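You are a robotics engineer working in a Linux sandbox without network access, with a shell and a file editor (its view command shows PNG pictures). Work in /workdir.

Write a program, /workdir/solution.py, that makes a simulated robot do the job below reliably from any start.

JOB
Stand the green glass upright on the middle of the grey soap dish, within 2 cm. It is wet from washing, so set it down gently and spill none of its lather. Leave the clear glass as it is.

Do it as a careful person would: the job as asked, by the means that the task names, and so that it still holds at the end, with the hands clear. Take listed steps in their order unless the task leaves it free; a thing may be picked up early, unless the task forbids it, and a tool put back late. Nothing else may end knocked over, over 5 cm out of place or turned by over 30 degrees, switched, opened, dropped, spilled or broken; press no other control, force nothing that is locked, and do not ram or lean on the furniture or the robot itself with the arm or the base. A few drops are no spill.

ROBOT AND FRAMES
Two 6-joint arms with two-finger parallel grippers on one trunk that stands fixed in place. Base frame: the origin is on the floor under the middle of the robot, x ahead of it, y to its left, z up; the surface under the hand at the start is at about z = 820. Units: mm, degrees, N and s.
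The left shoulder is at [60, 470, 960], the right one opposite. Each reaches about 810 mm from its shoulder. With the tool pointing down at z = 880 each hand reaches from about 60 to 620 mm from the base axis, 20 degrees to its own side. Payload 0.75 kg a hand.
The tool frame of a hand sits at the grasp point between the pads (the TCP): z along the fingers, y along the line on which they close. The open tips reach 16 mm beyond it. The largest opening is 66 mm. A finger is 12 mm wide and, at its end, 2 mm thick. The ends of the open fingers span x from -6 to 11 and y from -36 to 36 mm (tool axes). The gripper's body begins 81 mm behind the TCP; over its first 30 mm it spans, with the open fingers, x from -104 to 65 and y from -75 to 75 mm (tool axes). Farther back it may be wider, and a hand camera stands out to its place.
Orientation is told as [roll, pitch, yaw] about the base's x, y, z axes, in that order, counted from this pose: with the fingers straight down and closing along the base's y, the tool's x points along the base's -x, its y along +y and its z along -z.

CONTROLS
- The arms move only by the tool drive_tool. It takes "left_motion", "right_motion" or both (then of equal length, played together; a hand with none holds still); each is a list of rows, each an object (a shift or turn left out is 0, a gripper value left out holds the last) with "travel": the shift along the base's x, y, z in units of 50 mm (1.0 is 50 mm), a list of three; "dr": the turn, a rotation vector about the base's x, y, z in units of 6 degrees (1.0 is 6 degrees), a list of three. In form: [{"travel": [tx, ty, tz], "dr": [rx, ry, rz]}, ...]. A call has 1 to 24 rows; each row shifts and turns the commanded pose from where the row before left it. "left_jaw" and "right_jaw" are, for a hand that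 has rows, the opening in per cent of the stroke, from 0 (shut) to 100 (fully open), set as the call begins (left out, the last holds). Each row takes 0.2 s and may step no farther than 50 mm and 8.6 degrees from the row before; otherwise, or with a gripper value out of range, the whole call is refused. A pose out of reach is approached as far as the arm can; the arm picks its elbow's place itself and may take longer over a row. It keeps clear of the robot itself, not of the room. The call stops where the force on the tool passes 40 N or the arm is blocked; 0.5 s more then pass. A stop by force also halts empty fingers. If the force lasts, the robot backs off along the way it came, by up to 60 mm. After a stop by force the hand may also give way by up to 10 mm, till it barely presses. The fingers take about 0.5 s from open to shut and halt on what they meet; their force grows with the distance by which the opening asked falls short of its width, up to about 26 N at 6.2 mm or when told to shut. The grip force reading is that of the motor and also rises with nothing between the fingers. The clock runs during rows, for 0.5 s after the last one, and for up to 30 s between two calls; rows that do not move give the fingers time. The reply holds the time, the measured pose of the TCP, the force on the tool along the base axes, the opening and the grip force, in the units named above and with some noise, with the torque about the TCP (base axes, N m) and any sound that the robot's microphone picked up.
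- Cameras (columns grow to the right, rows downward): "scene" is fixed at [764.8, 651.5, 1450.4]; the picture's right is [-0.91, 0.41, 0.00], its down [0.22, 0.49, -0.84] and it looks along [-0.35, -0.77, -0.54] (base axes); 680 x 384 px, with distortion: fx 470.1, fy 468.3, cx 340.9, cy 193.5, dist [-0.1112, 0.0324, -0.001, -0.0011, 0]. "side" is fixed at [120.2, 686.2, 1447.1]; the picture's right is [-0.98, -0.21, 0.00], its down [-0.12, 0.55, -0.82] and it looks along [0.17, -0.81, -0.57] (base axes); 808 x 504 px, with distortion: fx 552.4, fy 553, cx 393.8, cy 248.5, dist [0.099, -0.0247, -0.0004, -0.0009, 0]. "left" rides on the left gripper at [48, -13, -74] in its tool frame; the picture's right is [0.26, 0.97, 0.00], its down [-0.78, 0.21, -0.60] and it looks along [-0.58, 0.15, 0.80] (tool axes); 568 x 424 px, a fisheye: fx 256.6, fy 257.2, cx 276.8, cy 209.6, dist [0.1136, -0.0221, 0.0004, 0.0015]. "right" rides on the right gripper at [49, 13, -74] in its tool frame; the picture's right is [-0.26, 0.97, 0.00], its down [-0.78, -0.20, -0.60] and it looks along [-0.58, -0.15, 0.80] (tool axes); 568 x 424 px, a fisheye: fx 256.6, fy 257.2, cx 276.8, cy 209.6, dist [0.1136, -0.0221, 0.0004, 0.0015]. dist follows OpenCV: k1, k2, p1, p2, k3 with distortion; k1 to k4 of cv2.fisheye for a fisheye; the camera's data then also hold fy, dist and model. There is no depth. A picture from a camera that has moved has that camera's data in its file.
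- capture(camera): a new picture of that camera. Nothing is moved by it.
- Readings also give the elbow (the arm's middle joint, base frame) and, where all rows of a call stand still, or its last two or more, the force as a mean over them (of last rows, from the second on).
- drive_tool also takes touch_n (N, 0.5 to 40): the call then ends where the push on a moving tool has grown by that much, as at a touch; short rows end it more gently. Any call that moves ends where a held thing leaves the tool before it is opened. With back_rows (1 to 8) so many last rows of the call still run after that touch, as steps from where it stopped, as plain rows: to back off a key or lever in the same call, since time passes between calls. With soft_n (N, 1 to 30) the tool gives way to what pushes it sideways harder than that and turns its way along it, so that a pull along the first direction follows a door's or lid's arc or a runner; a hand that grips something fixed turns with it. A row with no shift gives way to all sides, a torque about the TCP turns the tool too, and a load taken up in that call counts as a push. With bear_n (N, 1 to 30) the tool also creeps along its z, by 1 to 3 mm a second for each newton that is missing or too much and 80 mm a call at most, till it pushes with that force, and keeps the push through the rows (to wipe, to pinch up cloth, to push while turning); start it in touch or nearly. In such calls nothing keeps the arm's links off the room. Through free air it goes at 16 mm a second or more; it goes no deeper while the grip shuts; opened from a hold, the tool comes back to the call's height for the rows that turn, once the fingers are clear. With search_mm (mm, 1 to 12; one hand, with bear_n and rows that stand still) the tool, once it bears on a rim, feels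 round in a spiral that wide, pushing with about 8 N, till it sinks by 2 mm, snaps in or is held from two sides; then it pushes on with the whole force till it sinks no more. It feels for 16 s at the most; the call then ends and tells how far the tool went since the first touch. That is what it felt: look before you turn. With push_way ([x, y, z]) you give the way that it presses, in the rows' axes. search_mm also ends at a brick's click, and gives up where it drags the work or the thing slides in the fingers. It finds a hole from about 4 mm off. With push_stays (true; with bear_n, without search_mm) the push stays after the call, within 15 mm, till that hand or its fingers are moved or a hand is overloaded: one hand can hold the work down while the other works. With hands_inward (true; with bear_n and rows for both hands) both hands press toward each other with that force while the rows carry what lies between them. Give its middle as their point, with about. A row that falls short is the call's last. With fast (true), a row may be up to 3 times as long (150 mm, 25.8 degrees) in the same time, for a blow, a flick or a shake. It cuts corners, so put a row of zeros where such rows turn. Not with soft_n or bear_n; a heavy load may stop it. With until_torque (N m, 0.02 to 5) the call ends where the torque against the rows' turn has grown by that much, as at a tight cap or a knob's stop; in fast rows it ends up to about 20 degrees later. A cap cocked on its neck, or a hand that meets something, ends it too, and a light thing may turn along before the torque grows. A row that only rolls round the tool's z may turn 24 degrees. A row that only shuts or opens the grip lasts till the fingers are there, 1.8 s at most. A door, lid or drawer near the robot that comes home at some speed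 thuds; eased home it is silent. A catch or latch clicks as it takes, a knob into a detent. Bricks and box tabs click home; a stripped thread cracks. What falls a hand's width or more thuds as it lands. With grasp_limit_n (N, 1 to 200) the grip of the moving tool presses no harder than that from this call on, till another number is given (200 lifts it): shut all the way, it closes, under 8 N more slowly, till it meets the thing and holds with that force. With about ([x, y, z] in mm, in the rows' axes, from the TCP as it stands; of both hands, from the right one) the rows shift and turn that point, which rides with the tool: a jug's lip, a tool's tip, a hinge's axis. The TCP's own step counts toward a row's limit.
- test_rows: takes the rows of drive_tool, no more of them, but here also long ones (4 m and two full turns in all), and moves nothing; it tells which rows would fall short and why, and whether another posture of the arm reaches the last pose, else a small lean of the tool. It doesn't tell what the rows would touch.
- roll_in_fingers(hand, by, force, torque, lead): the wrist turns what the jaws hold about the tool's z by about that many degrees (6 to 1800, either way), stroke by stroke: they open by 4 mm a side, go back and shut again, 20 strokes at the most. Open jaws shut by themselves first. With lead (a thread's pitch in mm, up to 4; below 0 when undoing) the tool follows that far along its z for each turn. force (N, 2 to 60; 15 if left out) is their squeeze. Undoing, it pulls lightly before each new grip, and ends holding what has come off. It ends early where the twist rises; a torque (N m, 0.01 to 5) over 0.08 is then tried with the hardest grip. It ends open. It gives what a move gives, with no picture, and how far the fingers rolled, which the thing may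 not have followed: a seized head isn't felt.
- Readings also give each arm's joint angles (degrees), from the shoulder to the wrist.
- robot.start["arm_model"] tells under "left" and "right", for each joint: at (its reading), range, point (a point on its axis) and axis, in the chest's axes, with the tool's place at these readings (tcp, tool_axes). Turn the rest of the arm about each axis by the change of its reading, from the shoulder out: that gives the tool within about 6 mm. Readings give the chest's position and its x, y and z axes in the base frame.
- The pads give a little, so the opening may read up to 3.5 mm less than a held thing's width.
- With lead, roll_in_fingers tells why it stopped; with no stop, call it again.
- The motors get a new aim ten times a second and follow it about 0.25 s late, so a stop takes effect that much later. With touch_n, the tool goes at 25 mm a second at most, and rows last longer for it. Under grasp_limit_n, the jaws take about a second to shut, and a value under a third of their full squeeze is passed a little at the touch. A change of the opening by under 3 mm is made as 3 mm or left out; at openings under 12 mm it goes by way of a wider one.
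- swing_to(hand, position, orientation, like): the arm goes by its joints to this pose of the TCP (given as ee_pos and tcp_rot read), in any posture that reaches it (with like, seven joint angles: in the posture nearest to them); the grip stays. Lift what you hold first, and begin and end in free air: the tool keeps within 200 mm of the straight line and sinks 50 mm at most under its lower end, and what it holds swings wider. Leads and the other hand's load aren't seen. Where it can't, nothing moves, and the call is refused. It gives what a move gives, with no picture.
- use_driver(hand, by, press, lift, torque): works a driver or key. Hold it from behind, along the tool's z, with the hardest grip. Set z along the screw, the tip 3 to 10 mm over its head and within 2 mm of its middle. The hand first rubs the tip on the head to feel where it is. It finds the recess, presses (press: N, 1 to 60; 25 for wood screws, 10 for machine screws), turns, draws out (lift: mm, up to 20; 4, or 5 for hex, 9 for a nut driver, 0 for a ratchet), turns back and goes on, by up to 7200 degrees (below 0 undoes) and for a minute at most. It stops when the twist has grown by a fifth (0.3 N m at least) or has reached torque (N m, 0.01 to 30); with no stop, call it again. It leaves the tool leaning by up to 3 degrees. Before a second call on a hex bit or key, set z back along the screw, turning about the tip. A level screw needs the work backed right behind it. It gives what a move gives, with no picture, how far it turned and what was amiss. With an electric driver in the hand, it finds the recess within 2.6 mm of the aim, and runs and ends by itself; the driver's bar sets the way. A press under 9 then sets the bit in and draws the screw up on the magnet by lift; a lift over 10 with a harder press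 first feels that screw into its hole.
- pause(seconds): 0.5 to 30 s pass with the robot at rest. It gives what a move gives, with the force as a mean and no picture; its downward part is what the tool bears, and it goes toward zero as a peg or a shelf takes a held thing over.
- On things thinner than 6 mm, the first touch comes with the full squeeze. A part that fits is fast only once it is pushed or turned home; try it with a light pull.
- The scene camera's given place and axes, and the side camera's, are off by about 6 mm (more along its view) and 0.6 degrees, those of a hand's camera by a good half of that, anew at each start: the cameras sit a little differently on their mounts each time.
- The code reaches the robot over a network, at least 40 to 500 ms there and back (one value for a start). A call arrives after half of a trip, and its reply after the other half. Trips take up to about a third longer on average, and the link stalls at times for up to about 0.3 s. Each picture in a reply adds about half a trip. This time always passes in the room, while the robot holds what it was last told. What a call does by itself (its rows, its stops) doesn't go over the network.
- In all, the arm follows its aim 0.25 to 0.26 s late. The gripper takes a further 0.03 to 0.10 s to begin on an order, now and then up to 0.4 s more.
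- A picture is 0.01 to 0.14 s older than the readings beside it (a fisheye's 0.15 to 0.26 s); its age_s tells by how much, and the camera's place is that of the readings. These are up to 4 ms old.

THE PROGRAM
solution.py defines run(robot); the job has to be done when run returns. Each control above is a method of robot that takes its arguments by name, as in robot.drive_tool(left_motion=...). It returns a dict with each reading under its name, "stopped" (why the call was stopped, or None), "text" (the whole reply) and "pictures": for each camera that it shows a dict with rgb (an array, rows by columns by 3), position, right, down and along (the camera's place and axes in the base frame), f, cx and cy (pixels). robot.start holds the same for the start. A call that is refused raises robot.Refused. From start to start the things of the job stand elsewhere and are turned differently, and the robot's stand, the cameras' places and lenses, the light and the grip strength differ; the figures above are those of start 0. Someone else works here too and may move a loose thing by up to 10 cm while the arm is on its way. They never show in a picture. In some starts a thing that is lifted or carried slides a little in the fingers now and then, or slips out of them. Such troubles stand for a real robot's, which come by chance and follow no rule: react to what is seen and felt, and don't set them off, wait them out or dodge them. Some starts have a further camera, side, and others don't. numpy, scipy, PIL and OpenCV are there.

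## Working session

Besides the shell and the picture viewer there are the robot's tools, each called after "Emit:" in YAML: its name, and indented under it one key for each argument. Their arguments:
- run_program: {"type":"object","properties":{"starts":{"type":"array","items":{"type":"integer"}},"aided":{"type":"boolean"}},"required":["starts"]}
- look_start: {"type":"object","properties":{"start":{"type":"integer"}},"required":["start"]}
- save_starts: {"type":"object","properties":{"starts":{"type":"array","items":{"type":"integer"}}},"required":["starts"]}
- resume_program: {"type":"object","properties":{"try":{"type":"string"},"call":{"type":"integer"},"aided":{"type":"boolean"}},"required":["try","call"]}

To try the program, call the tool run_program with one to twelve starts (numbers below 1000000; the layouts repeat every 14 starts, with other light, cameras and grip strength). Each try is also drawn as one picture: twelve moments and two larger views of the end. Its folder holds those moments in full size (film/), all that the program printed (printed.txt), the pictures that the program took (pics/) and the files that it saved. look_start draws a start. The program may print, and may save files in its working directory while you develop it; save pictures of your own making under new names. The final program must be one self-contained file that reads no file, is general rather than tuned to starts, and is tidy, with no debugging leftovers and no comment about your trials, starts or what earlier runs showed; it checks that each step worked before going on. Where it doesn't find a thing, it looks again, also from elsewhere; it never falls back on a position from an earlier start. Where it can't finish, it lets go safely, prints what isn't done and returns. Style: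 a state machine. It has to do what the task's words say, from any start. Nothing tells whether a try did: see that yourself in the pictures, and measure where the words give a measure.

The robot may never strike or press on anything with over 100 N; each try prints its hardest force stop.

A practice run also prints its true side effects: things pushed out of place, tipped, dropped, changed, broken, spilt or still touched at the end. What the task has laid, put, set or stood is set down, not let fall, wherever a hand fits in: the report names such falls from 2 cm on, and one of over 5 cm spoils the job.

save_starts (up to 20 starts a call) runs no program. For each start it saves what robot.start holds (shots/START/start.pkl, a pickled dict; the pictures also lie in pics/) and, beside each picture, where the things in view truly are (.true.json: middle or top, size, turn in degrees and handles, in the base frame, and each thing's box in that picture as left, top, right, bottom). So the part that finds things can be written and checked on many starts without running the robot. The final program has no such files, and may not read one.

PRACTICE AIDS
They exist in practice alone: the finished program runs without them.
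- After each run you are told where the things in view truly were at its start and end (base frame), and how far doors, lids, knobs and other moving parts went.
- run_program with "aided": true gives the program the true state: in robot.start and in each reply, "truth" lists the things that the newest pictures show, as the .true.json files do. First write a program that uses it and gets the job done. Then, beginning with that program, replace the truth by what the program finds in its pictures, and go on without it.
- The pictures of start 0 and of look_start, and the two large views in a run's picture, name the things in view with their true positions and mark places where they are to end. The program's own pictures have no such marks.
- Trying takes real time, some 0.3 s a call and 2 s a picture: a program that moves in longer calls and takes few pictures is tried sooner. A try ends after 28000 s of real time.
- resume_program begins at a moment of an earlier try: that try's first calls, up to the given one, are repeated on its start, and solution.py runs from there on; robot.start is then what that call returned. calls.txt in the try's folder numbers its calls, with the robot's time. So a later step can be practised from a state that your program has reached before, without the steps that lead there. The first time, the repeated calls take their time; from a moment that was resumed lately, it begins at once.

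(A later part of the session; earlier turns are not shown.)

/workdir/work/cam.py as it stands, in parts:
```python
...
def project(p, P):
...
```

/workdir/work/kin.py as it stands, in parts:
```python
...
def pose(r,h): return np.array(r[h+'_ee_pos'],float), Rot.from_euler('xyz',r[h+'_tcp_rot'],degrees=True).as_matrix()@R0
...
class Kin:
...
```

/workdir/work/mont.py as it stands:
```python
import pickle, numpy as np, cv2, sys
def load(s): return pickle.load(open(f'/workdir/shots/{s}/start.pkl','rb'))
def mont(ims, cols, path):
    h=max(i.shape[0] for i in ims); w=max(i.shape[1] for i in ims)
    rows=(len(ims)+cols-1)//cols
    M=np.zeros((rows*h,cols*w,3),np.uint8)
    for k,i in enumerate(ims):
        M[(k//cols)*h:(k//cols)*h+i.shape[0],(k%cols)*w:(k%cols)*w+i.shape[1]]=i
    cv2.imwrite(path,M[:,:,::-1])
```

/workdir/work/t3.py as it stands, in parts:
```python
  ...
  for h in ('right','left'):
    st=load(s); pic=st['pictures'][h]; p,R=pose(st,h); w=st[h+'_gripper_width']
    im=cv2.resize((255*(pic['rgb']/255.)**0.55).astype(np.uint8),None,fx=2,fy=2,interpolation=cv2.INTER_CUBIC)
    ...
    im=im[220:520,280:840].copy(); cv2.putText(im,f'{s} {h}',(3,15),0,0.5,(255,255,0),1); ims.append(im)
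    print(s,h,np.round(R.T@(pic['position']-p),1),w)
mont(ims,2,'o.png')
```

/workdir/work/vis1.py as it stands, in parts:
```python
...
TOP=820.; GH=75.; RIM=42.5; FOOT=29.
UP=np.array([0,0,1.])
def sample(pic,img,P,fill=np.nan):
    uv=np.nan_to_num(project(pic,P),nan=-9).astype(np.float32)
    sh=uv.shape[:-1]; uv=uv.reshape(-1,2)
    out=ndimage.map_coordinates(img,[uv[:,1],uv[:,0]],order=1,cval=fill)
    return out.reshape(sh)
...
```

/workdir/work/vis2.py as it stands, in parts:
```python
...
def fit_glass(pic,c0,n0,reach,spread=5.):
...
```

View /workdir/work/o.png

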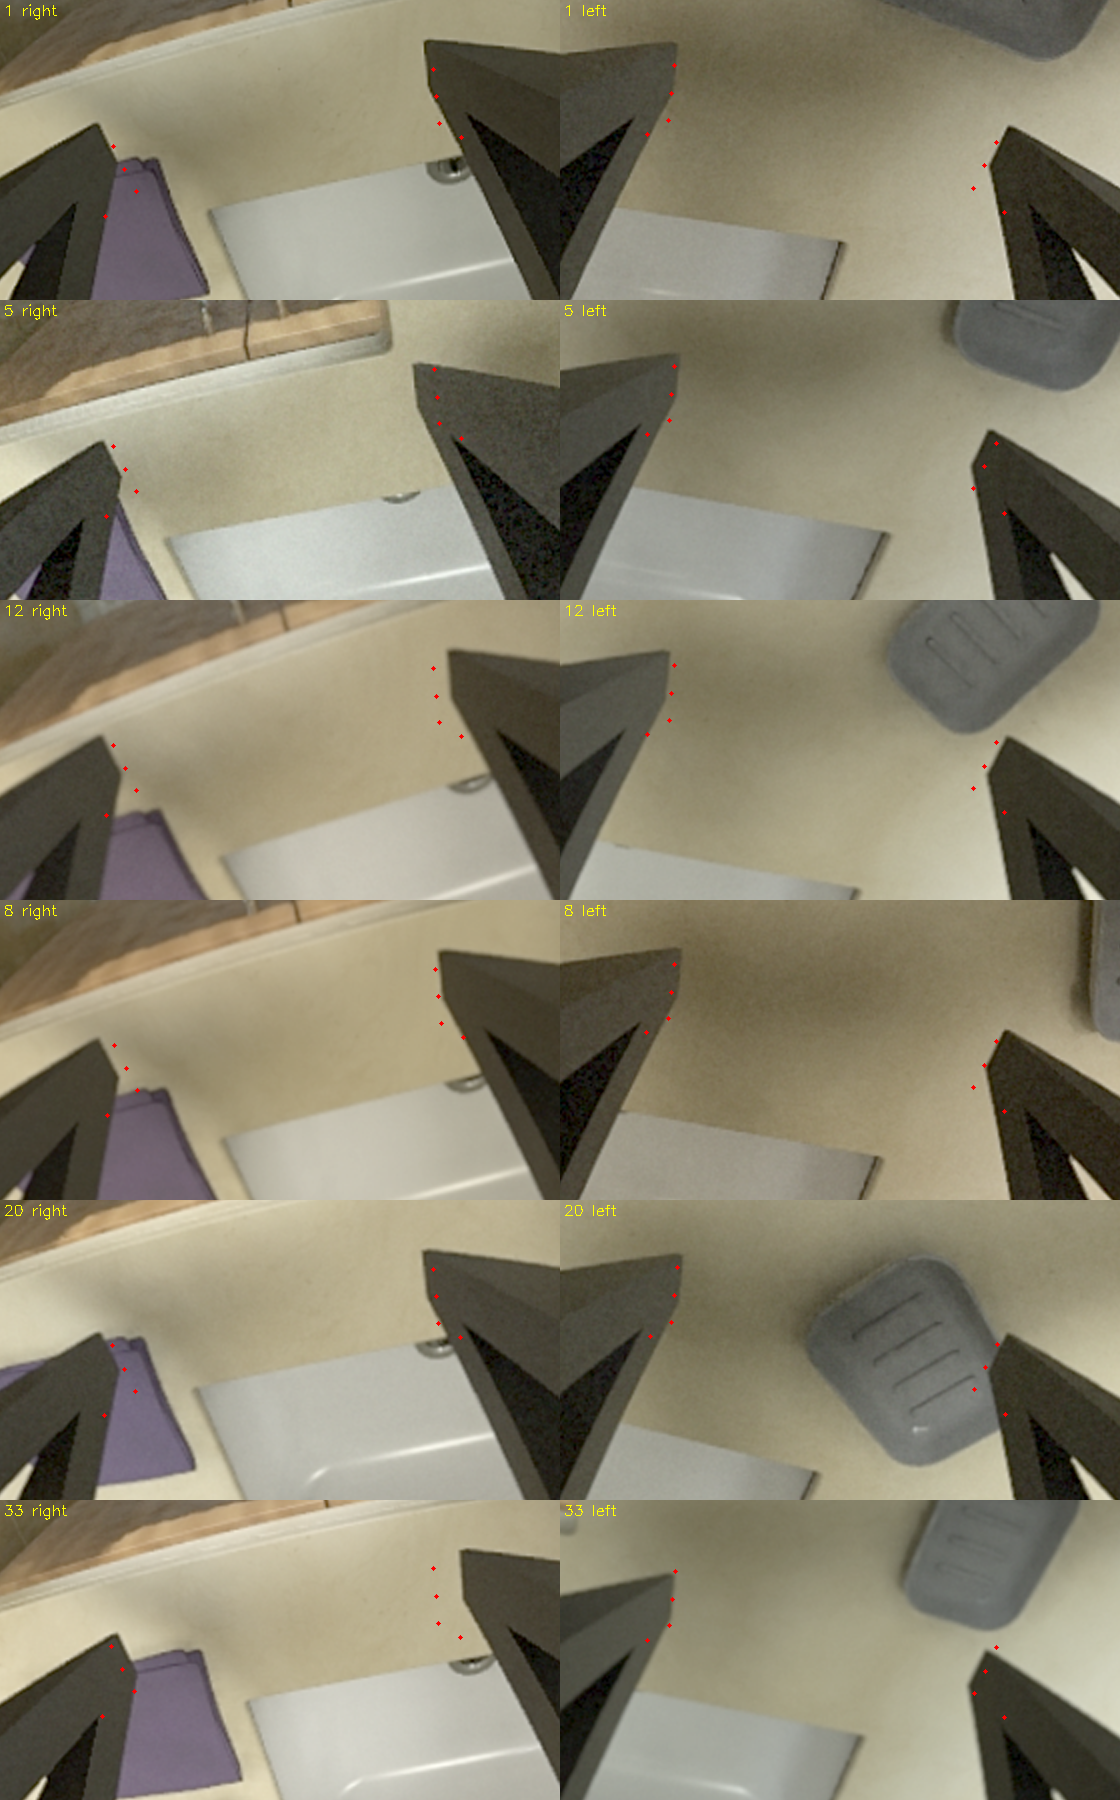

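```bash
cd /workdir/work; cat > t4.py <<'EOF'
from mont import *; from cam import *; from kin import *
from scipy import optimize, ndimage, sparse
def toolcam(st,h):
    pic=dict(st['pictures'][h]); p,R=pose(st,h)
    pic['position']=R.T@(pic['position']-p)
    for k in ('right','down','along'): pic[k]=R.T@pic[k]
    return pic
def outline(F,w):
    # F: D, A2, A, B, C
    t=np.linspace(0.15,0.85,6)[:,None]; segs=[]
    for sg in (-1,1):
        P=(F+[0,w/2,0])*[1,sg,1]
        for a,b in ((0,1),(1,2),(2,3)): segs.append((P[a]+(P[b]-P[a])*t,P[b]-P[a],sg))
    return np.concatenate([s[0] for s in segs]),np.concatenate([np.tile(s[1]/np.linalg.norm(s[1]),(6,1)) for s in segs]),np.repeat([s[2] for s in segs],6)
def normals(pic,P,T,S):
    u=project(pic,P); d=project(pic,P+T*0.5)-u; d/=np.linalg.norm(d,axis=-1,keepdims=True)
    return u,np.stack([d[:,1],-d[:,0]],-1)*-S[:,None]
def look(L,u): return ndimage.map_coordinates(L,[u[...,1],u[...,0]],order=1)
F=np.array([[11,13,-6],[11,1,16],[1,0,16],[-3,0,-12.]])
data=[]
for s in range(60):
    st=load(s)
    for h in ('right','left'):
        pic=toolcam(st,h); L=np.log(cv2.GaussianBlur(pic['rgb'].max(2).astype(np.float32),(0,0),0.8)+5); data.append([pic,L,st[h+'_gripper_width'],np.zeros(3)])
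g=np.stack(np.meshgrid(*[np.arange(-10,10.1,1.)]*3,indexing='ij'),-1).reshape(-1,3)
for it in range(4):
    obs=[]
    for d in data:
        pic,L,w,off=d; P,T,S=outline(F,w); u,n=normals(pic,P-off,T,S)
        if it in(0,2):
            U=project(pic,P[None]-g[:,None]); sc=np.clip(look(L,U+n*2.5)-look(L,U-n*2.5),0,0.6).mean(1); off=d[3]=g[np.argmax(sc)]
            u,n=normals(pic,P-off,T,S)
        win=8 if it<1 else 3
        r=np.arange(-win-1,win+1.01,0.25); prof=look(L,u[:,None]+n[:,None]*r[None,:,None]); dd=np.exp(prof[:,8:])-np.exp(prof[:,:-8]); e=u+n*r[4:-4][np.argmax(dd,1)][:,None]
        obs.append((e,n))
    def res(x):
        F_=x[:12].reshape(4,3); O=x[12:].reshape(-1,3); out=[]
        for d,(e,n),o in zip(data,obs,O):
            P,T,S=outline(F_,d[2]); u,n=normals(d[0],P-o,T,S); out+=[((u-e)*n).sum(1),o*0.1]
        return np.r_[np.concatenate(out),(F_[0,2]+6)*5,(F_[3,2]+12)*5,O.mean(0)*30]
    Sp=sparse.lil_matrix((len(data)*39+5,12+3*len(data))); Sp[:,:12]=1
    for i in range(len(data)): Sp[i*39:i*39+39,12+3*i:15+3*i]=1
    x0=np.r_[F.ravel(),np.concatenate([d[3] for d in data])]
    def res2(x): return res(x)[:-3]
    o=optimize.least_squares(res2,x0,jac_sparsity=Sp[:-3],loss='soft_l1',f_scale=0.7,max_nfev=25)
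    F=o.x[:12].reshape(4,3); O=o.x[12:].reshape(-1,3); F=F-O.mean(0); O=O-O.mean(0)
    for d,k in zip(data,O): d[3]=k
    print(np.round(F,1).tolist(),np.median(np.abs(o.fun)),O.std(0),np.abs(O).max(0))
print([(s,np.round(data[2*s][3],1)) for s in (1,5,12,8)])
ims=[]
for i in (2,3,10,11,66,67):
    pic,L,w,off=data[i]; im=cv2.resize((255*(pic['rgb']/255.)**0.55).astype(np.uint8),None,fx=2,fy=2,interpolation=cv2.INTER_CUBIC)
    for u in (project(pic,outline(F,w)[0]-off)+0.5)*2-0.5: cv2.circle(im,(int(u[0]),int(u[1])),2,(255,0,0),-1)
    ims.append(im[220:520,240:900])
mont(ims,2,'o.png')
EOF
time python t4.py
```

```text
[[15.2, 4.2, -6.1], [13.2, -3.6, 7.2], [4.1, -3.9, 7.0], [-2.9, -1.9, -12.1]] 0.21349426391991794 [2.62250097 2.23654551 3.30213705] [ 6.96004921  5.62971103 10.08260634]
[[15.2, 4.3, -6.0], [13.7, -4.1, 6.1], [4.7, -4.3, 5.6], [-1.8, -2.5, -12.0]] 0.2048698834508802 [2.59921999 2.31081325 3.28714553] [ 6.8764591   5.7396138  11.36429003]
[[15.6, 2.6, -6.0], [14.4, -4.6, 4.6], [5.5, -4.8, 4.1], [-0.3, -3.2, -12.0]] 0.1985699923084383 [2.52447152 2.40996943 3.10856713] [6.74988765 5.90266249 7.86771413]
[[15.5, 3.2, -6.0], [14.4, -4.7, 4.4], [5.7, -4.9, 3.9], [-0.3, -3.2, -12.0]] 0.19859696963618376 [2.52173354 2.42076624 3.09404257] [6.74671435 5.89061226 7.92816889]
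[(1, array([-2.5, -1. , -0.9])), (5, array([ 2. ,  0.9, -3.1])), (12, array([-2.4, -3.3,  4.7])), (8, array([-1.9, -1.9,  3.6]))]
real	0m32.048s
user	0m31.444s
sys	0m0.580s
```

View /workdir/work/o.png

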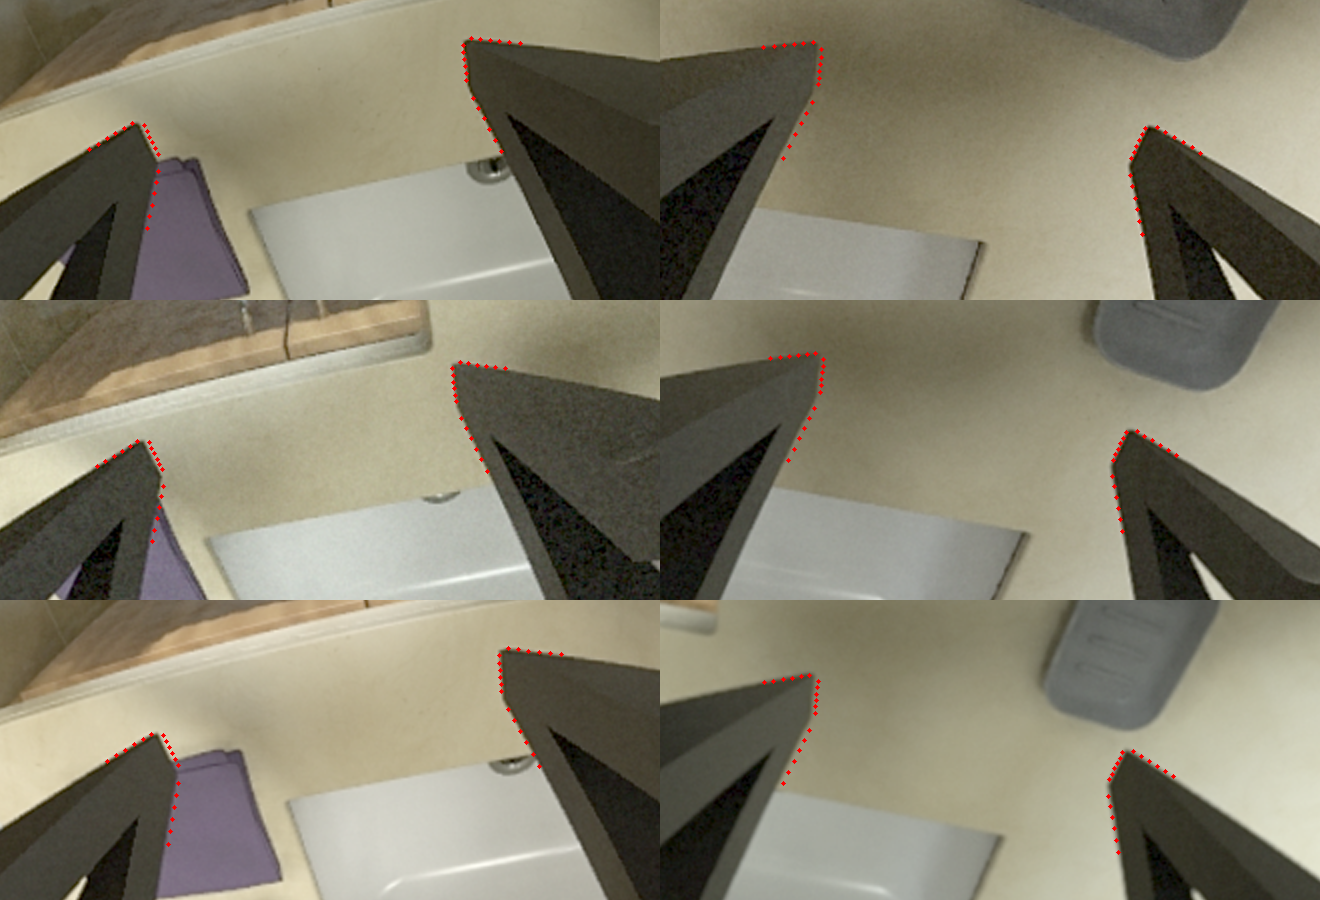

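```bash
cd /workdir/work; sed -i 's/(F_\[0,2\]+6)\*5,(F_\[3,2\]+12)\*5,O.mean(0)\*30/(F_[0,2]+6)*5,(F_[3,2]+12)*5,F_[2:,1]*200,O.mean(0)*30/; s/len(data)\*39+5/len(data)*39+7/' t4.py; python t4.py
```

```text
[[12.9, 9.7, -4.2], [10.6, -1.5, 13.2], [-0.5, -0.8, 15.3], [-5.8, -0.4, -10.2]] 0.2944959834473291 [2.81659581 2.08795927 3.53020709] [7.37782768 5.00859162 9.46102786]
[[12.9, 11.3, -5.6], [10.7, -1.7, 13.0], [-0.7, -0.8, 15.1], [-6.0, -0.4, -11.6]] 0.27853349969723207 [2.82658371 2.08766829 3.58583203] [ 7.33602271  5.02489437 12.23985466]
[[12.9, 12.4, -6.7], [9.9, -1.0, 14.7], [-0.8, -0.6, 15.7], [-1.6, -0.5, 13.0]] 0.22475189748061908 [2.83835141 2.10850627 3.50133   ] [7.40941769 4.89461709 8.89255593]
[[12.4, 12.5, -5.2], [9.0, -0.2, 16.8], [-1.0, -0.5, 16.2], [-13.2, -0.5, -9.8]] 0.20218073189557217 [2.88376992 2.15762412 3.54879179] [7.53320243 5.00473406 8.99232263]
[(1, array([-2.9,  0.9, -1. ])), (5, array([ 2.3,  3.1, -3.6])), (12, array([-2.8, -1.7,  5.4])), (8, array([-2.2, -0.3,  4.2]))]
```

```bash
cd /workdir/work; sed -i 's/^F=np.array.*/F=np.array([[12.4,12.5,-6],[9,0.2,16.5],[-1,0,16],[-14,0,-12.]])/; s/win=8 if it<1 else 3/win=3/; s/max_nfev=25/max_nfev=40,x_scale="jac"/' t4.py; python t4.py
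```

```text
[[12.9, 11.7, -6.0], [10.1, -1.1, 14.3], [0.2, -0.4, 16.0], [-8.7, -0.4, -12.0]] 0.3593049414098357 [2.86314453 2.14266338 3.60295689] [ 7.45508858  6.45726937 13.14781782]
[[12.9, 11.7, -5.9], [10.3, -1.2, 14.1], [-0.9, -0.4, 16.0], [-6.8, -0.4, -11.9]] 0.29356392698432165 [2.86911869 2.14113365 3.6201882 ] [ 7.4155659   6.32358552 13.30389079]
[[12.0, 10.7, -2.2], [9.1, -0.3, 16.6], [-1.0, -0.5, 16.2], [-1.1, -0.5, 15.9]] 0.2081007892384895 [2.87839461 2.14870079 3.55627123] [7.486894   4.98449372 9.03806582]
[[11.8, 11.8, -2.7], [8.9, -0.1, 17.2], [-0.9, -0.5, 16.3], [-2.7, -0.5, -8.5]] 0.21442452474676438 [2.89089984 2.16796963 3.55044327] [7.4983086  5.05383607 9.01639617]
[(1, array([-3.1,  0.9, -0.9])), (5, array([ 2.3,  3.2, -3.6])), (12, array([-2.7, -1.7,  5.4])), (8, array([-2.3, -0.2,  4.2]))]
```

```bash
cd /workdir/work; sed -i 's/^F=np.array.*/F=np.array([[12.4,12.5,-6],[9,0.2,16.5],[-1,0,16],[-8,2.5,-12.]])/; s/F_\[2:,1\]\*200/F_[2,1]*200,(F_[2,2]-16)*20/' t4.py; python t4.py
```

```text
[[12.4, 13.3, -5.8], [9.0, -0.2, 16.8], [-1.2, -0.5, 16.2], [-11.2, 2.3, -11.8]] 0.2049002623169774 [2.89447703 2.16021008 3.56846973] [7.50561793 5.01357664 9.11450401]
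[[12.5, 12.9, -5.8], [9.0, -0.2, 16.9], [-1.1, -0.5, 16.2], [-11.4, 2.4, -11.8]] 0.2165608178988899 [2.89107357 2.15822391 3.56888668] [7.53418311 5.03610738 9.08918164]
[[12.5, 12.9, -5.8], [9.0, -0.2, 16.8], [-1.1, -0.5, 16.2], [-11.4, 2.4, -11.8]] 0.20991062002234614 [2.89246664 2.15746225 3.56645418] [7.49576427 5.03828512 9.07764208]
[[12.5, 12.9, -5.8], [9.0, -0.2, 16.9], [-1.1, -0.5, 16.2], [-11.4, 2.4, -11.8]] 0.21394397569497914 [2.89396242 2.15910165 3.56693928] [7.51716233 5.04243123 9.08568349]
[(1, array([-2.9,  0.9, -1.1])), (5, array([ 2.4,  3.1, -3.7])), (12, array([-2.7, -1.8,  5.4])), (8, array([-2.1, -0.3,  4.1]))]
```

View /workdir/work/o.png

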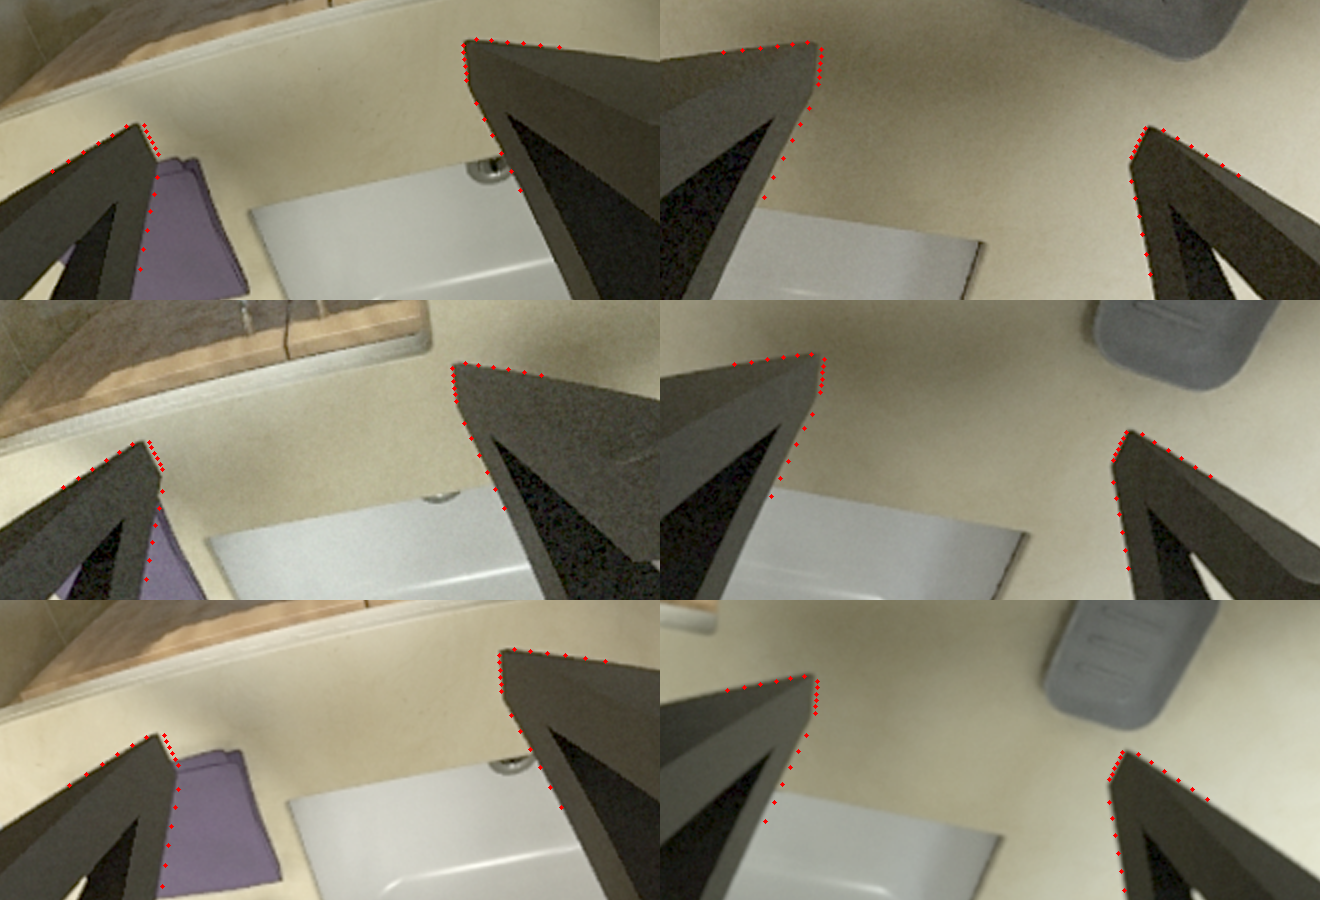

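```bash
cd /workdir/work; cat > vis3.py <<'EOF'
import numpy as np, cv2
from scipy import ndimage, optimize
from cam import project
from vis1 import sample, TOP, UP
DISH=(62.5,45.,22.); DISH_H=24.
def yellowness(pic,s=1.0):
    f=cv2.GaussianBlur(pic['rgb'].astype(np.float32),(0,0),s)+4
    return np.log((f[...,0]+f[...,1])/2/f[...,2])
def dish_outline(k=32):
    a,b,r=DISH; t=np.linspace(0,2*np.pi,720,endpoint=False)+0.004
    n=np.stack([np.cos(t),np.sin(t)],1); p=np.sign(n)*[a-r,b-r]+r*n
    p=np.vstack([p,p[:1]]); t=np.r_[t,t[0]+2*np.pi]; s=np.r_[0,np.cumsum(np.linalg.norm(np.diff(p,axis=0),axis=1))]
    u=(np.arange(k)+0.5)*s[-1]/k; t=np.interp(u,s,t)
    return np.stack([np.interp(u,s,p[:,0]),np.interp(u,s,p[:,1])],1),np.stack([np.cos(t),np.sin(t)],1)
def rot2(a):
    a=np.radians(a); return np.array([[np.cos(a),-np.sin(a)],[np.sin(a),np.cos(a)]])
def dish_score(pic,XY,step):
    Y=sample(pic,yellowness(pic),np.concatenate([XY,np.full(XY.shape[:-1]+(1,),TOP+DISH_H-4)],-1))
    m=int(90/step); Yp=np.pad(Y,m,constant_values=np.nan); H,W=Y.shape
    def at(v): i,j=np.round(v/step).astype(int)+m; return Yp[i:i+H,j:j+W]
    P,N=dish_outline(24); out=[]
    for yaw in range(0,180,15):
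        R=rot2(yaw); core=np.nanmedian([at(R@p*0.5) for p in P[::3]],0)
        s=np.mean([np.nan_to_num(np.clip((at(R@(p+14*n))-np.maximum(at(R@(p-8*n)),core))/0.15,-0.5,1)) for p,n in zip(P,N)],0)
        out.append(s)
    return np.max(out,0),np.argmax(out,0)*15
EOF
cat > t5.py <<'EOF'
from mont import *; from vis3 import *; import json,time,warnings; warnings.simplefilter('ignore')
xs=np.arange(100,900,6.); ys=np.arange(-700,600,6.)
XY=np.stack(np.meshgrid(xs,ys,indexing='ij'),-1)
for s in range(1,60,2):
    st=load(s); T=[t for c in ('left','scene','side') for t in json.load(open(f'../shots/{s}/pics/000_{c}.true.json'))['things'] if t['name']=='soap dish'][0]; yaw=T['yaw']; T=T['centre']
    o=f'{s} {T[:2]}'; t0=time.time()
    for c in ('left','scene','side'):
        S,A=dish_score(st['pictures'][c],XY,6)
        d=np.linalg.norm(XY-T[:2],axis=-1); k=np.unravel_index(np.argmax(np.where(d<50,S,-9)),S.shape); k2=np.unravel_index(np.argmax(np.where(d>70,S,-9)),S.shape)
        o+=f' | {c} {S[k]:.2f} {(XY[k]-T[:2]).astype(int)} {int((A[k]-yaw+90)%180-90)} o {S[k2]:.2f} {XY[k2].astype(int)}'
    print(o)
print(time.time()-t0)
EOF
python t5.py
```

```text
1 [320.0, 156.0] | left 0.94 [-10  -4] 8 o 0.58 [ 796 -190] | scene 0.96 [ 2 20] -7 o 0.71 [ 532 -424] | side 0.98 [  2 -10] 8 o 0.88 [ 268 -154]
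3 [340.0, 200.0] | left 1.00 [6 0] 0 o 0.56 [772 500] | scene 0.99 [ -6 -12] 0 o 0.75 [ 544 -430] | side 1.00 [ 0 -6] 0 o 0.71 [ 166 -322]
5 [324.0, 156.0] | left 0.96 [ -8 -10] 2 o 0.76 [628 506] | scene 0.99 [4 8] 2 o 0.79 [ 526 -436] | side 1.00 [ -2 -10] 2 o 0.71 [ 532 -478]
7 [423.0, 261.0] | left 0.21 [49  5] 48 o 0.56 [730 -76] | scene 1.00 [-11  -7] 3 o 0.80 [ 268 -244] | side 1.00 [7 5] 3 o 0.71 [ 622 -406]
9 [424.0, 213.0] | left 0.45 [-36  23] 44 o 0.66 [616 362] | scene 1.00 [0 5] -1 o 0.79 [ 352 -334] | side 1.00 [ 0 -1] -1 o 0.89 [ 580 -382]
11 [305.0, 147.0] | left 0.96 [ 5 17] -7 o 0.67 [ 820 -208] | scene 1.00 [-13  -7] -7 o 0.86 [ 550 -448] | side 1.00 [-7 -7] -7 o 0.71 [ 526 -460]
13 [367.0, 212.0] | left 0.88 [ -9 -18] -2 o 0.67 [658 518] | scene 0.99 [9 0] -2 o 0.71 [ 538 -448] | side 0.99 [3 0] -2 o 0.71 [ 538 -442]
15 [320.0, 156.0] | left 0.98 [-16   2] 8 o 0.56 [598 518] | scene 0.96 [-4 -4] 8 o 0.75 [ 262 -160] | side 0.91 [-4  2] 8 o 0.71 [ 520 -424]
17 [340.0, 200.0] | left 1.00 [0 0] 0 o 0.54 [712 104] | scene 1.00 [0 6] 0 o 0.73 [ 334 -148] | side 1.00 [12  0] 0 o 0.56 [736 116]
19 [324.0, 156.0] | left 0.98 [-14  -4] 2 o 0.69 [568 416] | scene 1.00 [-2  8] 2 o 0.72 [ 532 -418] | side 0.81 [ 4 -4] 2 o 0.71 [ 538 -388]
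21 [423.0, 261.0] | left 0.84 [ 1 11] 3 o 0.64 [ 676 -232] | scene 1.00 [ 7 -7] 3 o 0.70 [ 604 -376] | side 1.00 [ 1 -1] 3 o 0.69 [706 446]
23 [424.0, 213.0] | left 1.00 [ 12 -13] -1 o 0.56 [ 778 -112] | scene 0.99 [ 0 11] -1 o 0.74 [ 592 -352] | side 0.98 [ 0 -1] -1 o 0.72 [ 574 -406]
25 [305.0, 147.0] | left 0.97 [11  5] 8 o 0.67 [682 530] | scene 0.99 [-7 17] -7 o 0.85 [ 520 -340] | side 0.78 [ -1 -19] -7 o 0.73 [ 538 -454]
27 [367.0, 212.0] | left 0.95 [ -9 -12] -2 o 0.70 [ 682 -238] | scene 0.95 [-3 12] -2 o 0.89 [ 268 -130] | side 0.99 [-3  6] -2 o 0.72 [ 520 -430]
29 [320.0, 156.0] | left 1.00 [-10  -4] 8 o 0.58 [832 320] | scene 0.94 [-10   2] 8 o 0.72 [ 514 -406] | side 1.00 [ -4 -10] 8 o 0.65 [ 280 -460]
31 [340.0, 200.0] | left 1.00 [0 0] 0 o 0.61 [556  80] | scene 1.00 [0 0] 0 o 0.72 [ 280 -220] | side 0.70 [12  0] 0 o 0.74 [ 526 -400]
33 [324.0, 156.0] | left 0.94 [-14  -4] 2 o 0.59 [796 506] | scene 0.99 [ -8 -10] 2 o 0.73 [ 232 -262] | side 0.99 [-14 -10] 2 o 0.72 [ 514 -448]
35 [423.0, 261.0] | left 0.48 [31  5] -87 o 0.56 [748 -52] | scene 1.00 [-5 -1] 3 o 0.73 [ 304 -244] | side 1.00 [-5 -7] 3 o 0.72 [ 592 -412]
37 [424.0, 213.0] | left 0.66 [ 18 -13] -1 o 0.57 [556 482] | scene 1.00 [-6 -1] -1 o 0.83 [ 382 -196] | side 1.00 [-6  5] -1 o 0.76 [ 580 -394]
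39 [305.0, 147.0] | left 1.00 [11 -1] -7 o 0.54 [718  68] | scene 0.95 [11  5] 8 o 0.72 [ 520 -394] | side 1.00 [ 5 -1] -7 o 0.77 [ 532 -382]
41 [367.0, 212.0] | left 0.79 [-15 -24] -2 o 0.61 [ 802 -256] | scene 0.99 [ 3 -6] -2 o 0.72 [ 550 -370] | side 1.00 [3 0] -2 o 0.86 [ 532 -376]
43 [320.0, 156.0] | left 0.99 [-10   2] 8 o 0.60 [772 536] | scene 0.83 [ -4 -10] -7 o 0.73 [ 544 -400] | side 1.00 [ 2 -4] 8 o 0.68 [ 526 -376]
45 [340.0, 200.0] | left 1.00 [ 0 -6] 0 o 0.61 [ 658 -214] | scene 1.00 [  0 -18] 0 o 0.73 [ 538 -406] | side 1.00 [-12   6] 0 o 0.64 [ 310 -178]
47 [324.0, 156.0] | left 0.96 [-14  -4] 2 o 0.66 [610 506] | scene 1.00 [-2  8] 2 o 0.77 [ 238 -316] | side 0.96 [ -2 -10] 2 o 0.72 [ 538 -400]
49 [423.0, 261.0] | left 0.36 [43 -7] -12 o 0.66 [ 598 -238] | scene 0.97 [13  5] 3 o 0.72 [ 586 -460] | side 1.00 [1 5] 3 o 0.75 [244 -52]
51 [424.0, 213.0] | left 0.77 [ 6 -1] -1 o 0.64 [694 506] | scene 1.00 [-18  -1] -1 o 0.73 [ 268 -340] | side 1.00 [ 0 -1] -1 o 0.71 [ 574 -382]
53 [305.0, 147.0] | left 0.97 [11 11] 8 o 0.64 [556  50] | scene 0.97 [ 5 -1] 8 o 0.72 [ 538 -436] | side 0.98 [-1 -7] 8 o 0.72 [ 544 -430]
55 [367.0, 212.0] | left 0.84 [-27 -18] -2 o 0.72 [ 616 -274] | scene 1.00 [-3 12] -2 o 0.71 [ 538 -382] | side 0.94 [15  6] -2 o 0.71 [ 538 -388]
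57 [320.0, 156.0] | left 0.97 [-16   2] 8 o 0.75 [ 652 -238] | scene 0.95 [2 2] -7 o 0.71 [ 532 -442] | side 0.99 [2 8] 8 o 0.69 [ 310 -328]
59 [340.0, 200.0] | left 1.00 [ 0 -6] 0 o 0.55 [700 104] | scene 1.00 [ 0 -6] 0 o 0.79 [ 262 -310] | side 0.98 [-6 -6] 0 o 0.71 [ 520 -448]
0.5475704669952393
```

```bash
cd /workdir/work; cat > t6.py <<'EOF'
from mont import *; from kin import *; import json, vis2, glob
from vis2 import *
st=load(0); K=Kin(st,'right'); print(K.rng.tolist(),K.pt[:2],K.ax[0]); print(Kin(st,'left').rng.tolist())
for s in range(14):
    st=load(s); L={}
    for c in ('left','right','scene','side'):
        for t in json.load(open(f'../shots/{s}/pics/000_{c}.true.json'))['things']: L[t['name']+(str(int(t['size'][2])) if t['name']=='glass' else '')]=t
    g=np.array(L['glass75']['centre'][:2]); print(s,g,int(np.hypot(*(g-[60,-470]))),'clear',np.array(L['glass84']['centre'][:2])-g,'dish',L['soap dish']['centre'][:2],'L',np.round(st['left_ee_pos']),'R',np.round(st['right_ee_pos']),[(k,v['centre']) for k,v in L.items() if k not in('glass75','glass84','soap dish','white lid','notice card','microfibre cloth')])
for D in (26,27,28,29,30):
  vis2.DISC=D; o=[]
  for d in ('011_start1','011_start12','010_start5'):
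    st,log=pickle.load(open(glob.glob(f'../runs/{d}')[0]+'/log.pkl','rb')); F=[]
    for e in log:
        if e[0]=='cap' and e[1]=='right':
            r=e[3]; T=[t for t in r.get('truth',[]) if t['name']=='glass' and t['size'][2]==75][0]
            if e[2]['right'][2]>20:
                f=fit_glass(r['pictures']['right'],np.array(T['centre'])+[0,0,35],UP,15); F.append([*np.degrees(f['n'][:2]),f['disc'],f['ds'],f['rim']])
    o.append(np.round(np.mean(F,0),2))
  print(D,*o)
EOF
python t6.py; grep -h -i "stop" ../runs/*/calls.txt | cut -c1-200 | sort | uniq | head -5; head -5 ../runs/011_start1/calls.txt | cut -c1-300
```

```text
[[-175.0, 175.0], [-104.0, 70.0], [2.0, 178.0], [-175.0, 175.0], [-105.0, 126.0], [-175.0, 175.0]] [[  60.  -470.2  912.1]
 [  60.  -470.2  960.1]] [0. 0. 1.]
[[-175.0, 175.0], [-104.0, 70.0], [2.0, 178.0], [-175.0, 175.0], [-105.0, 126.0], [-175.0, 175.0]]
0 [ 694. -426.] 635 clear [  -9. -132.] dish [301.0, 194.0] L [ 352.   40. 1032.] R [ 431. -321. 1057.] [('water bottle', [585.0, 395.0, 926.0])]
1 1.0 s drive_tool
2 4.0 s drive_tool
3 5.5 s drive_tool
4 6.3 s drive_tool
5 7.1 s drive_toolTraceback (most recent call last):
  File "/workdir/work/t6.py", line 8, in <module>
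    g=np.array(L['glass75']['centre'][:2]); print(s,g,int(np.hypot(*(g-[60,-470]))),'clear',np.array(L['glass84']['centre'][:2])-g,'dish',L['soap dish']['centre'][:2],'L',np.round(st['left_ee_pos']),'R',np.round(st['right_ee_pos']),[(k,v['centre']) for k,v in L.items() if k not in('glass75','glass84','soap dish','white lid','notice card','microfibre cloth')])
                                                                                                     ~^^^^^^^^^^^
KeyError: 'glass84'
```

```bash
cd /workdir/work; sed -i "s/(str(int(t\['size'\]\[2\])) if/(('75' if t['size'][2]==75 else '84') if/" t6.py; python t6.py
```

```text
[[-175.0, 175.0], [-104.0, 70.0], [2.0, 178.0], [-175.0, 175.0], [-105.0, 126.0], [-175.0, 175.0]] [[  60.  -470.2  912.1]
 [  60.  -470.2  960.1]] [0. 0. 1.]
[[-175.0, 175.0], [-104.0, 70.0], [2.0, 178.0], [-175.0, 175.0], [-105.0, 126.0], [-175.0, 175.0]]
0 [ 694. -426.] 635 clear [  -9. -132.] dish [301.0, 194.0] L [ 352.   40. 1032.] R [ 431. -321. 1057.] [('water bottle', [585.0, 395.0, 926.0])]Traceback (most recent call last):
  File "/workdir/work/t6.py", line 8, in <module>
    g=np.array(L['glass75']['centre'][:2]); print(s,g,int(np.hypot(*(g-[60,-470]))),'clear',np.array(L['glass84']['centre'][:2])-g,'dish',L['soap dish']['centre'][:2],'L',np.round(st['left_ee_pos']),'R',np.round(st['right_ee_pos']),[(k,v['centre']) for k,v in L.items() if k not in('glass75','glass84','soap dish','white lid','notice card','microfibre cloth')])
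                                                                                                     ~^^^^^^^^^^^
KeyError: 'glass84'
```

```bash
cd /workdir/work; python - <<'EOF'
import json
for s in (1,2,3):
  for c in ('right','scene'):
    print(s,c,[(t['name'],t['centre'],t.get('size')) for t in json.load(open(f'../shots/{s}/pics/000_{c}.true.json'))['things'] if 'glass' in t['name'] or 'cup' in t['name']])
EOF
sed -i "s/np.array(L\['glass84'\]\['centre'\]\[:2\])-g/(np.array(L['glass84']['centre'][:2])-g if 'glass84' in L else None)/" t6.py; python t6.py
```

```text
1 right [('glass', [686.0, -400.0, 857.0], [86.0, 84.0, 75.0])]
1 scene [('glass', [686.0, -400.0, 857.0], [86.0, 84.0, 75.0])]
2 right [('glass', [704.0, -426.0, 857.0], [86.0, 84.0, 75.0]), ('glass', [685.0, -533.0, 862.0], [80.0, 78.0, 84.0])]
2 scene [('glass', [704.0, -426.0, 857.0], [86.0, 84.0, 75.0]), ('glass', [685.0, -533.0, 862.0], [80.0, 78.0, 84.0])]
3 right [('glass', [710.0, -373.0, 857.0], [86.0, 84.0, 75.0])]
3 scene [('glass', [710.0, -373.0, 857.0], [86.0, 84.0, 75.0])]
[[-175.0, 175.0], [-104.0, 70.0], [2.0, 178.0], [-175.0, 175.0], [-105.0, 126.0], [-175.0, 175.0]] [[  60.  -470.2  912.1]
 [  60.  -470.2  960.1]] [0. 0. 1.]
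[[-175.0, 175.0], [-104.0, 70.0], [2.0, 178.0], [-175.0, 175.0], [-105.0, 126.0], [-175.0, 175.0]]
0 [ 694. -426.] 635 clear [  -9. -132.] dish [301.0, 194.0] L [ 352.   40. 1032.] R [ 431. -321. 1057.] [('water bottle', [585.0, 395.0, 926.0])]
1 [ 686. -400.] 629 clear None dish [320.0, 156.0] L [344.  84. 999.] R [ 350. -229. 1069.] [('water bottle', [585.0, 445.0, 926.0])]
2 [ 704. -426.] 645 clear [ -19. -107.] dish [402.0, 137.0] L [ 289.   27. 1053.] R [ 375. -351. 1088.] []
3 [ 710. -373.] 657 clear None dish [340.0, 200.0] L [ 344.   85. 1021.] R [ 378. -242. 1049.] [('water bottle', [585.0, 445.0, 926.0])]
4 [ 682. -403.] 625 clear None dish [322.0, 171.0] L [ 352.   42. 1026.] R [ 354. -224. 1074.] []
5 [ 671. -386.] 616 clear None dish [324.0, 156.0] L [352.  44. 998.] R [ 303. -184. 1079.] []
6 [ 786. -393.] 730 clear None dish [422.0, 159.0] L [343.  87. 999.] R [ 309. -173. 1061.] [('water bottle', [585.0, 445.0, 926.0])]
7 [ 734. -397.] 677 clear None dish [423.0, 261.0] L [ 281.   74. 1080.] R [ 361. -212. 1029.] []
8 [ 673. -403.] 616 clear None dish [327.0, 234.0] L [349.  62. 999.] R [ 344. -238. 1044.] []
9 [ 761. -399.] 704 clear None dish [424.0, 213.0] L [350.  54. 998.] R [ 316. -158. 1030.] []
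10 [ 690. -383.] 635 clear None dish [338.0, 235.0] L [ 342.   94. 1034.] R [ 308. -175. 1079.] [('water bottle', [585.0, 445.0, 926.0])]
11 [ 731. -375.] 677 clear None dish [305.0, 147.0] L [350.  53. 998.] R [ 354. -223. 1066.] []
12 [ 667. -365.] 616 clear None dish [297.0, 150.0] L [ 288.   34. 1050.] R [ 348. -232. 1037.] []
13 [ 761. -395.] 705 clear None dish [367.0, 212.0] L [ 342.   93. 1026.] R [ 312. -168. 1085.] [('water bottle', [585.0, 445.0, 926.0])]
26 [-2.93  1.42  0.35  0.51  0.79] [-3.62  4.35  0.3   0.49  0.74] [-0.82 -0.87  0.34  0.5   0.85]
27 [-2.13  0.8   0.41  0.57  0.82] [-2.59  4.33  0.38  0.57  0.8 ] [-0.05 -1.41  0.4   0.55  0.85]
28 [-1.55  0.95  0.5   0.63  0.82] [-2.04  4.68  0.53  0.62  0.82] [ 0.44 -1.39  0.48  0.6   0.85]
29 [-0.91  0.69  0.56  0.58  0.82] [-1.17  4.51  0.55  0.59  0.81] [ 1.14 -1.47  0.51  0.54  0.84]
30 [-0.13  0.48  0.43  0.52  0.82] [-0.33  4.4   0.49  0.55  0.81] [ 2.13 -1.85  0.41  0.54  0.85]
```

```bash
cd /workdir/work; python - <<'EOF'
from mont import *; from cam import *
for c in ('scene','side'):
    P=np.array([load(s)['pictures'][c]['position'] for s in range(60)]); print(c,P.min(0),P.max(0),np.median(P,0))
ims=[]
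for s in (1,6,7,46):
    ims.append((255*(load(s)['pictures']['scene']['rgb']/255.)**0.7).astype(np.uint8))
mont(ims,2,'o.png')
EOF
```

```text
scene [-160.8 -475.8 1429.2] [ 910.   946.8 1980.6] [ 729.35  518.3  1679.75]
side [-245.8 -582.1 1430.3] [ 865.4  947.6 2208.3] [ 177.05  531.85 1710.35]
```

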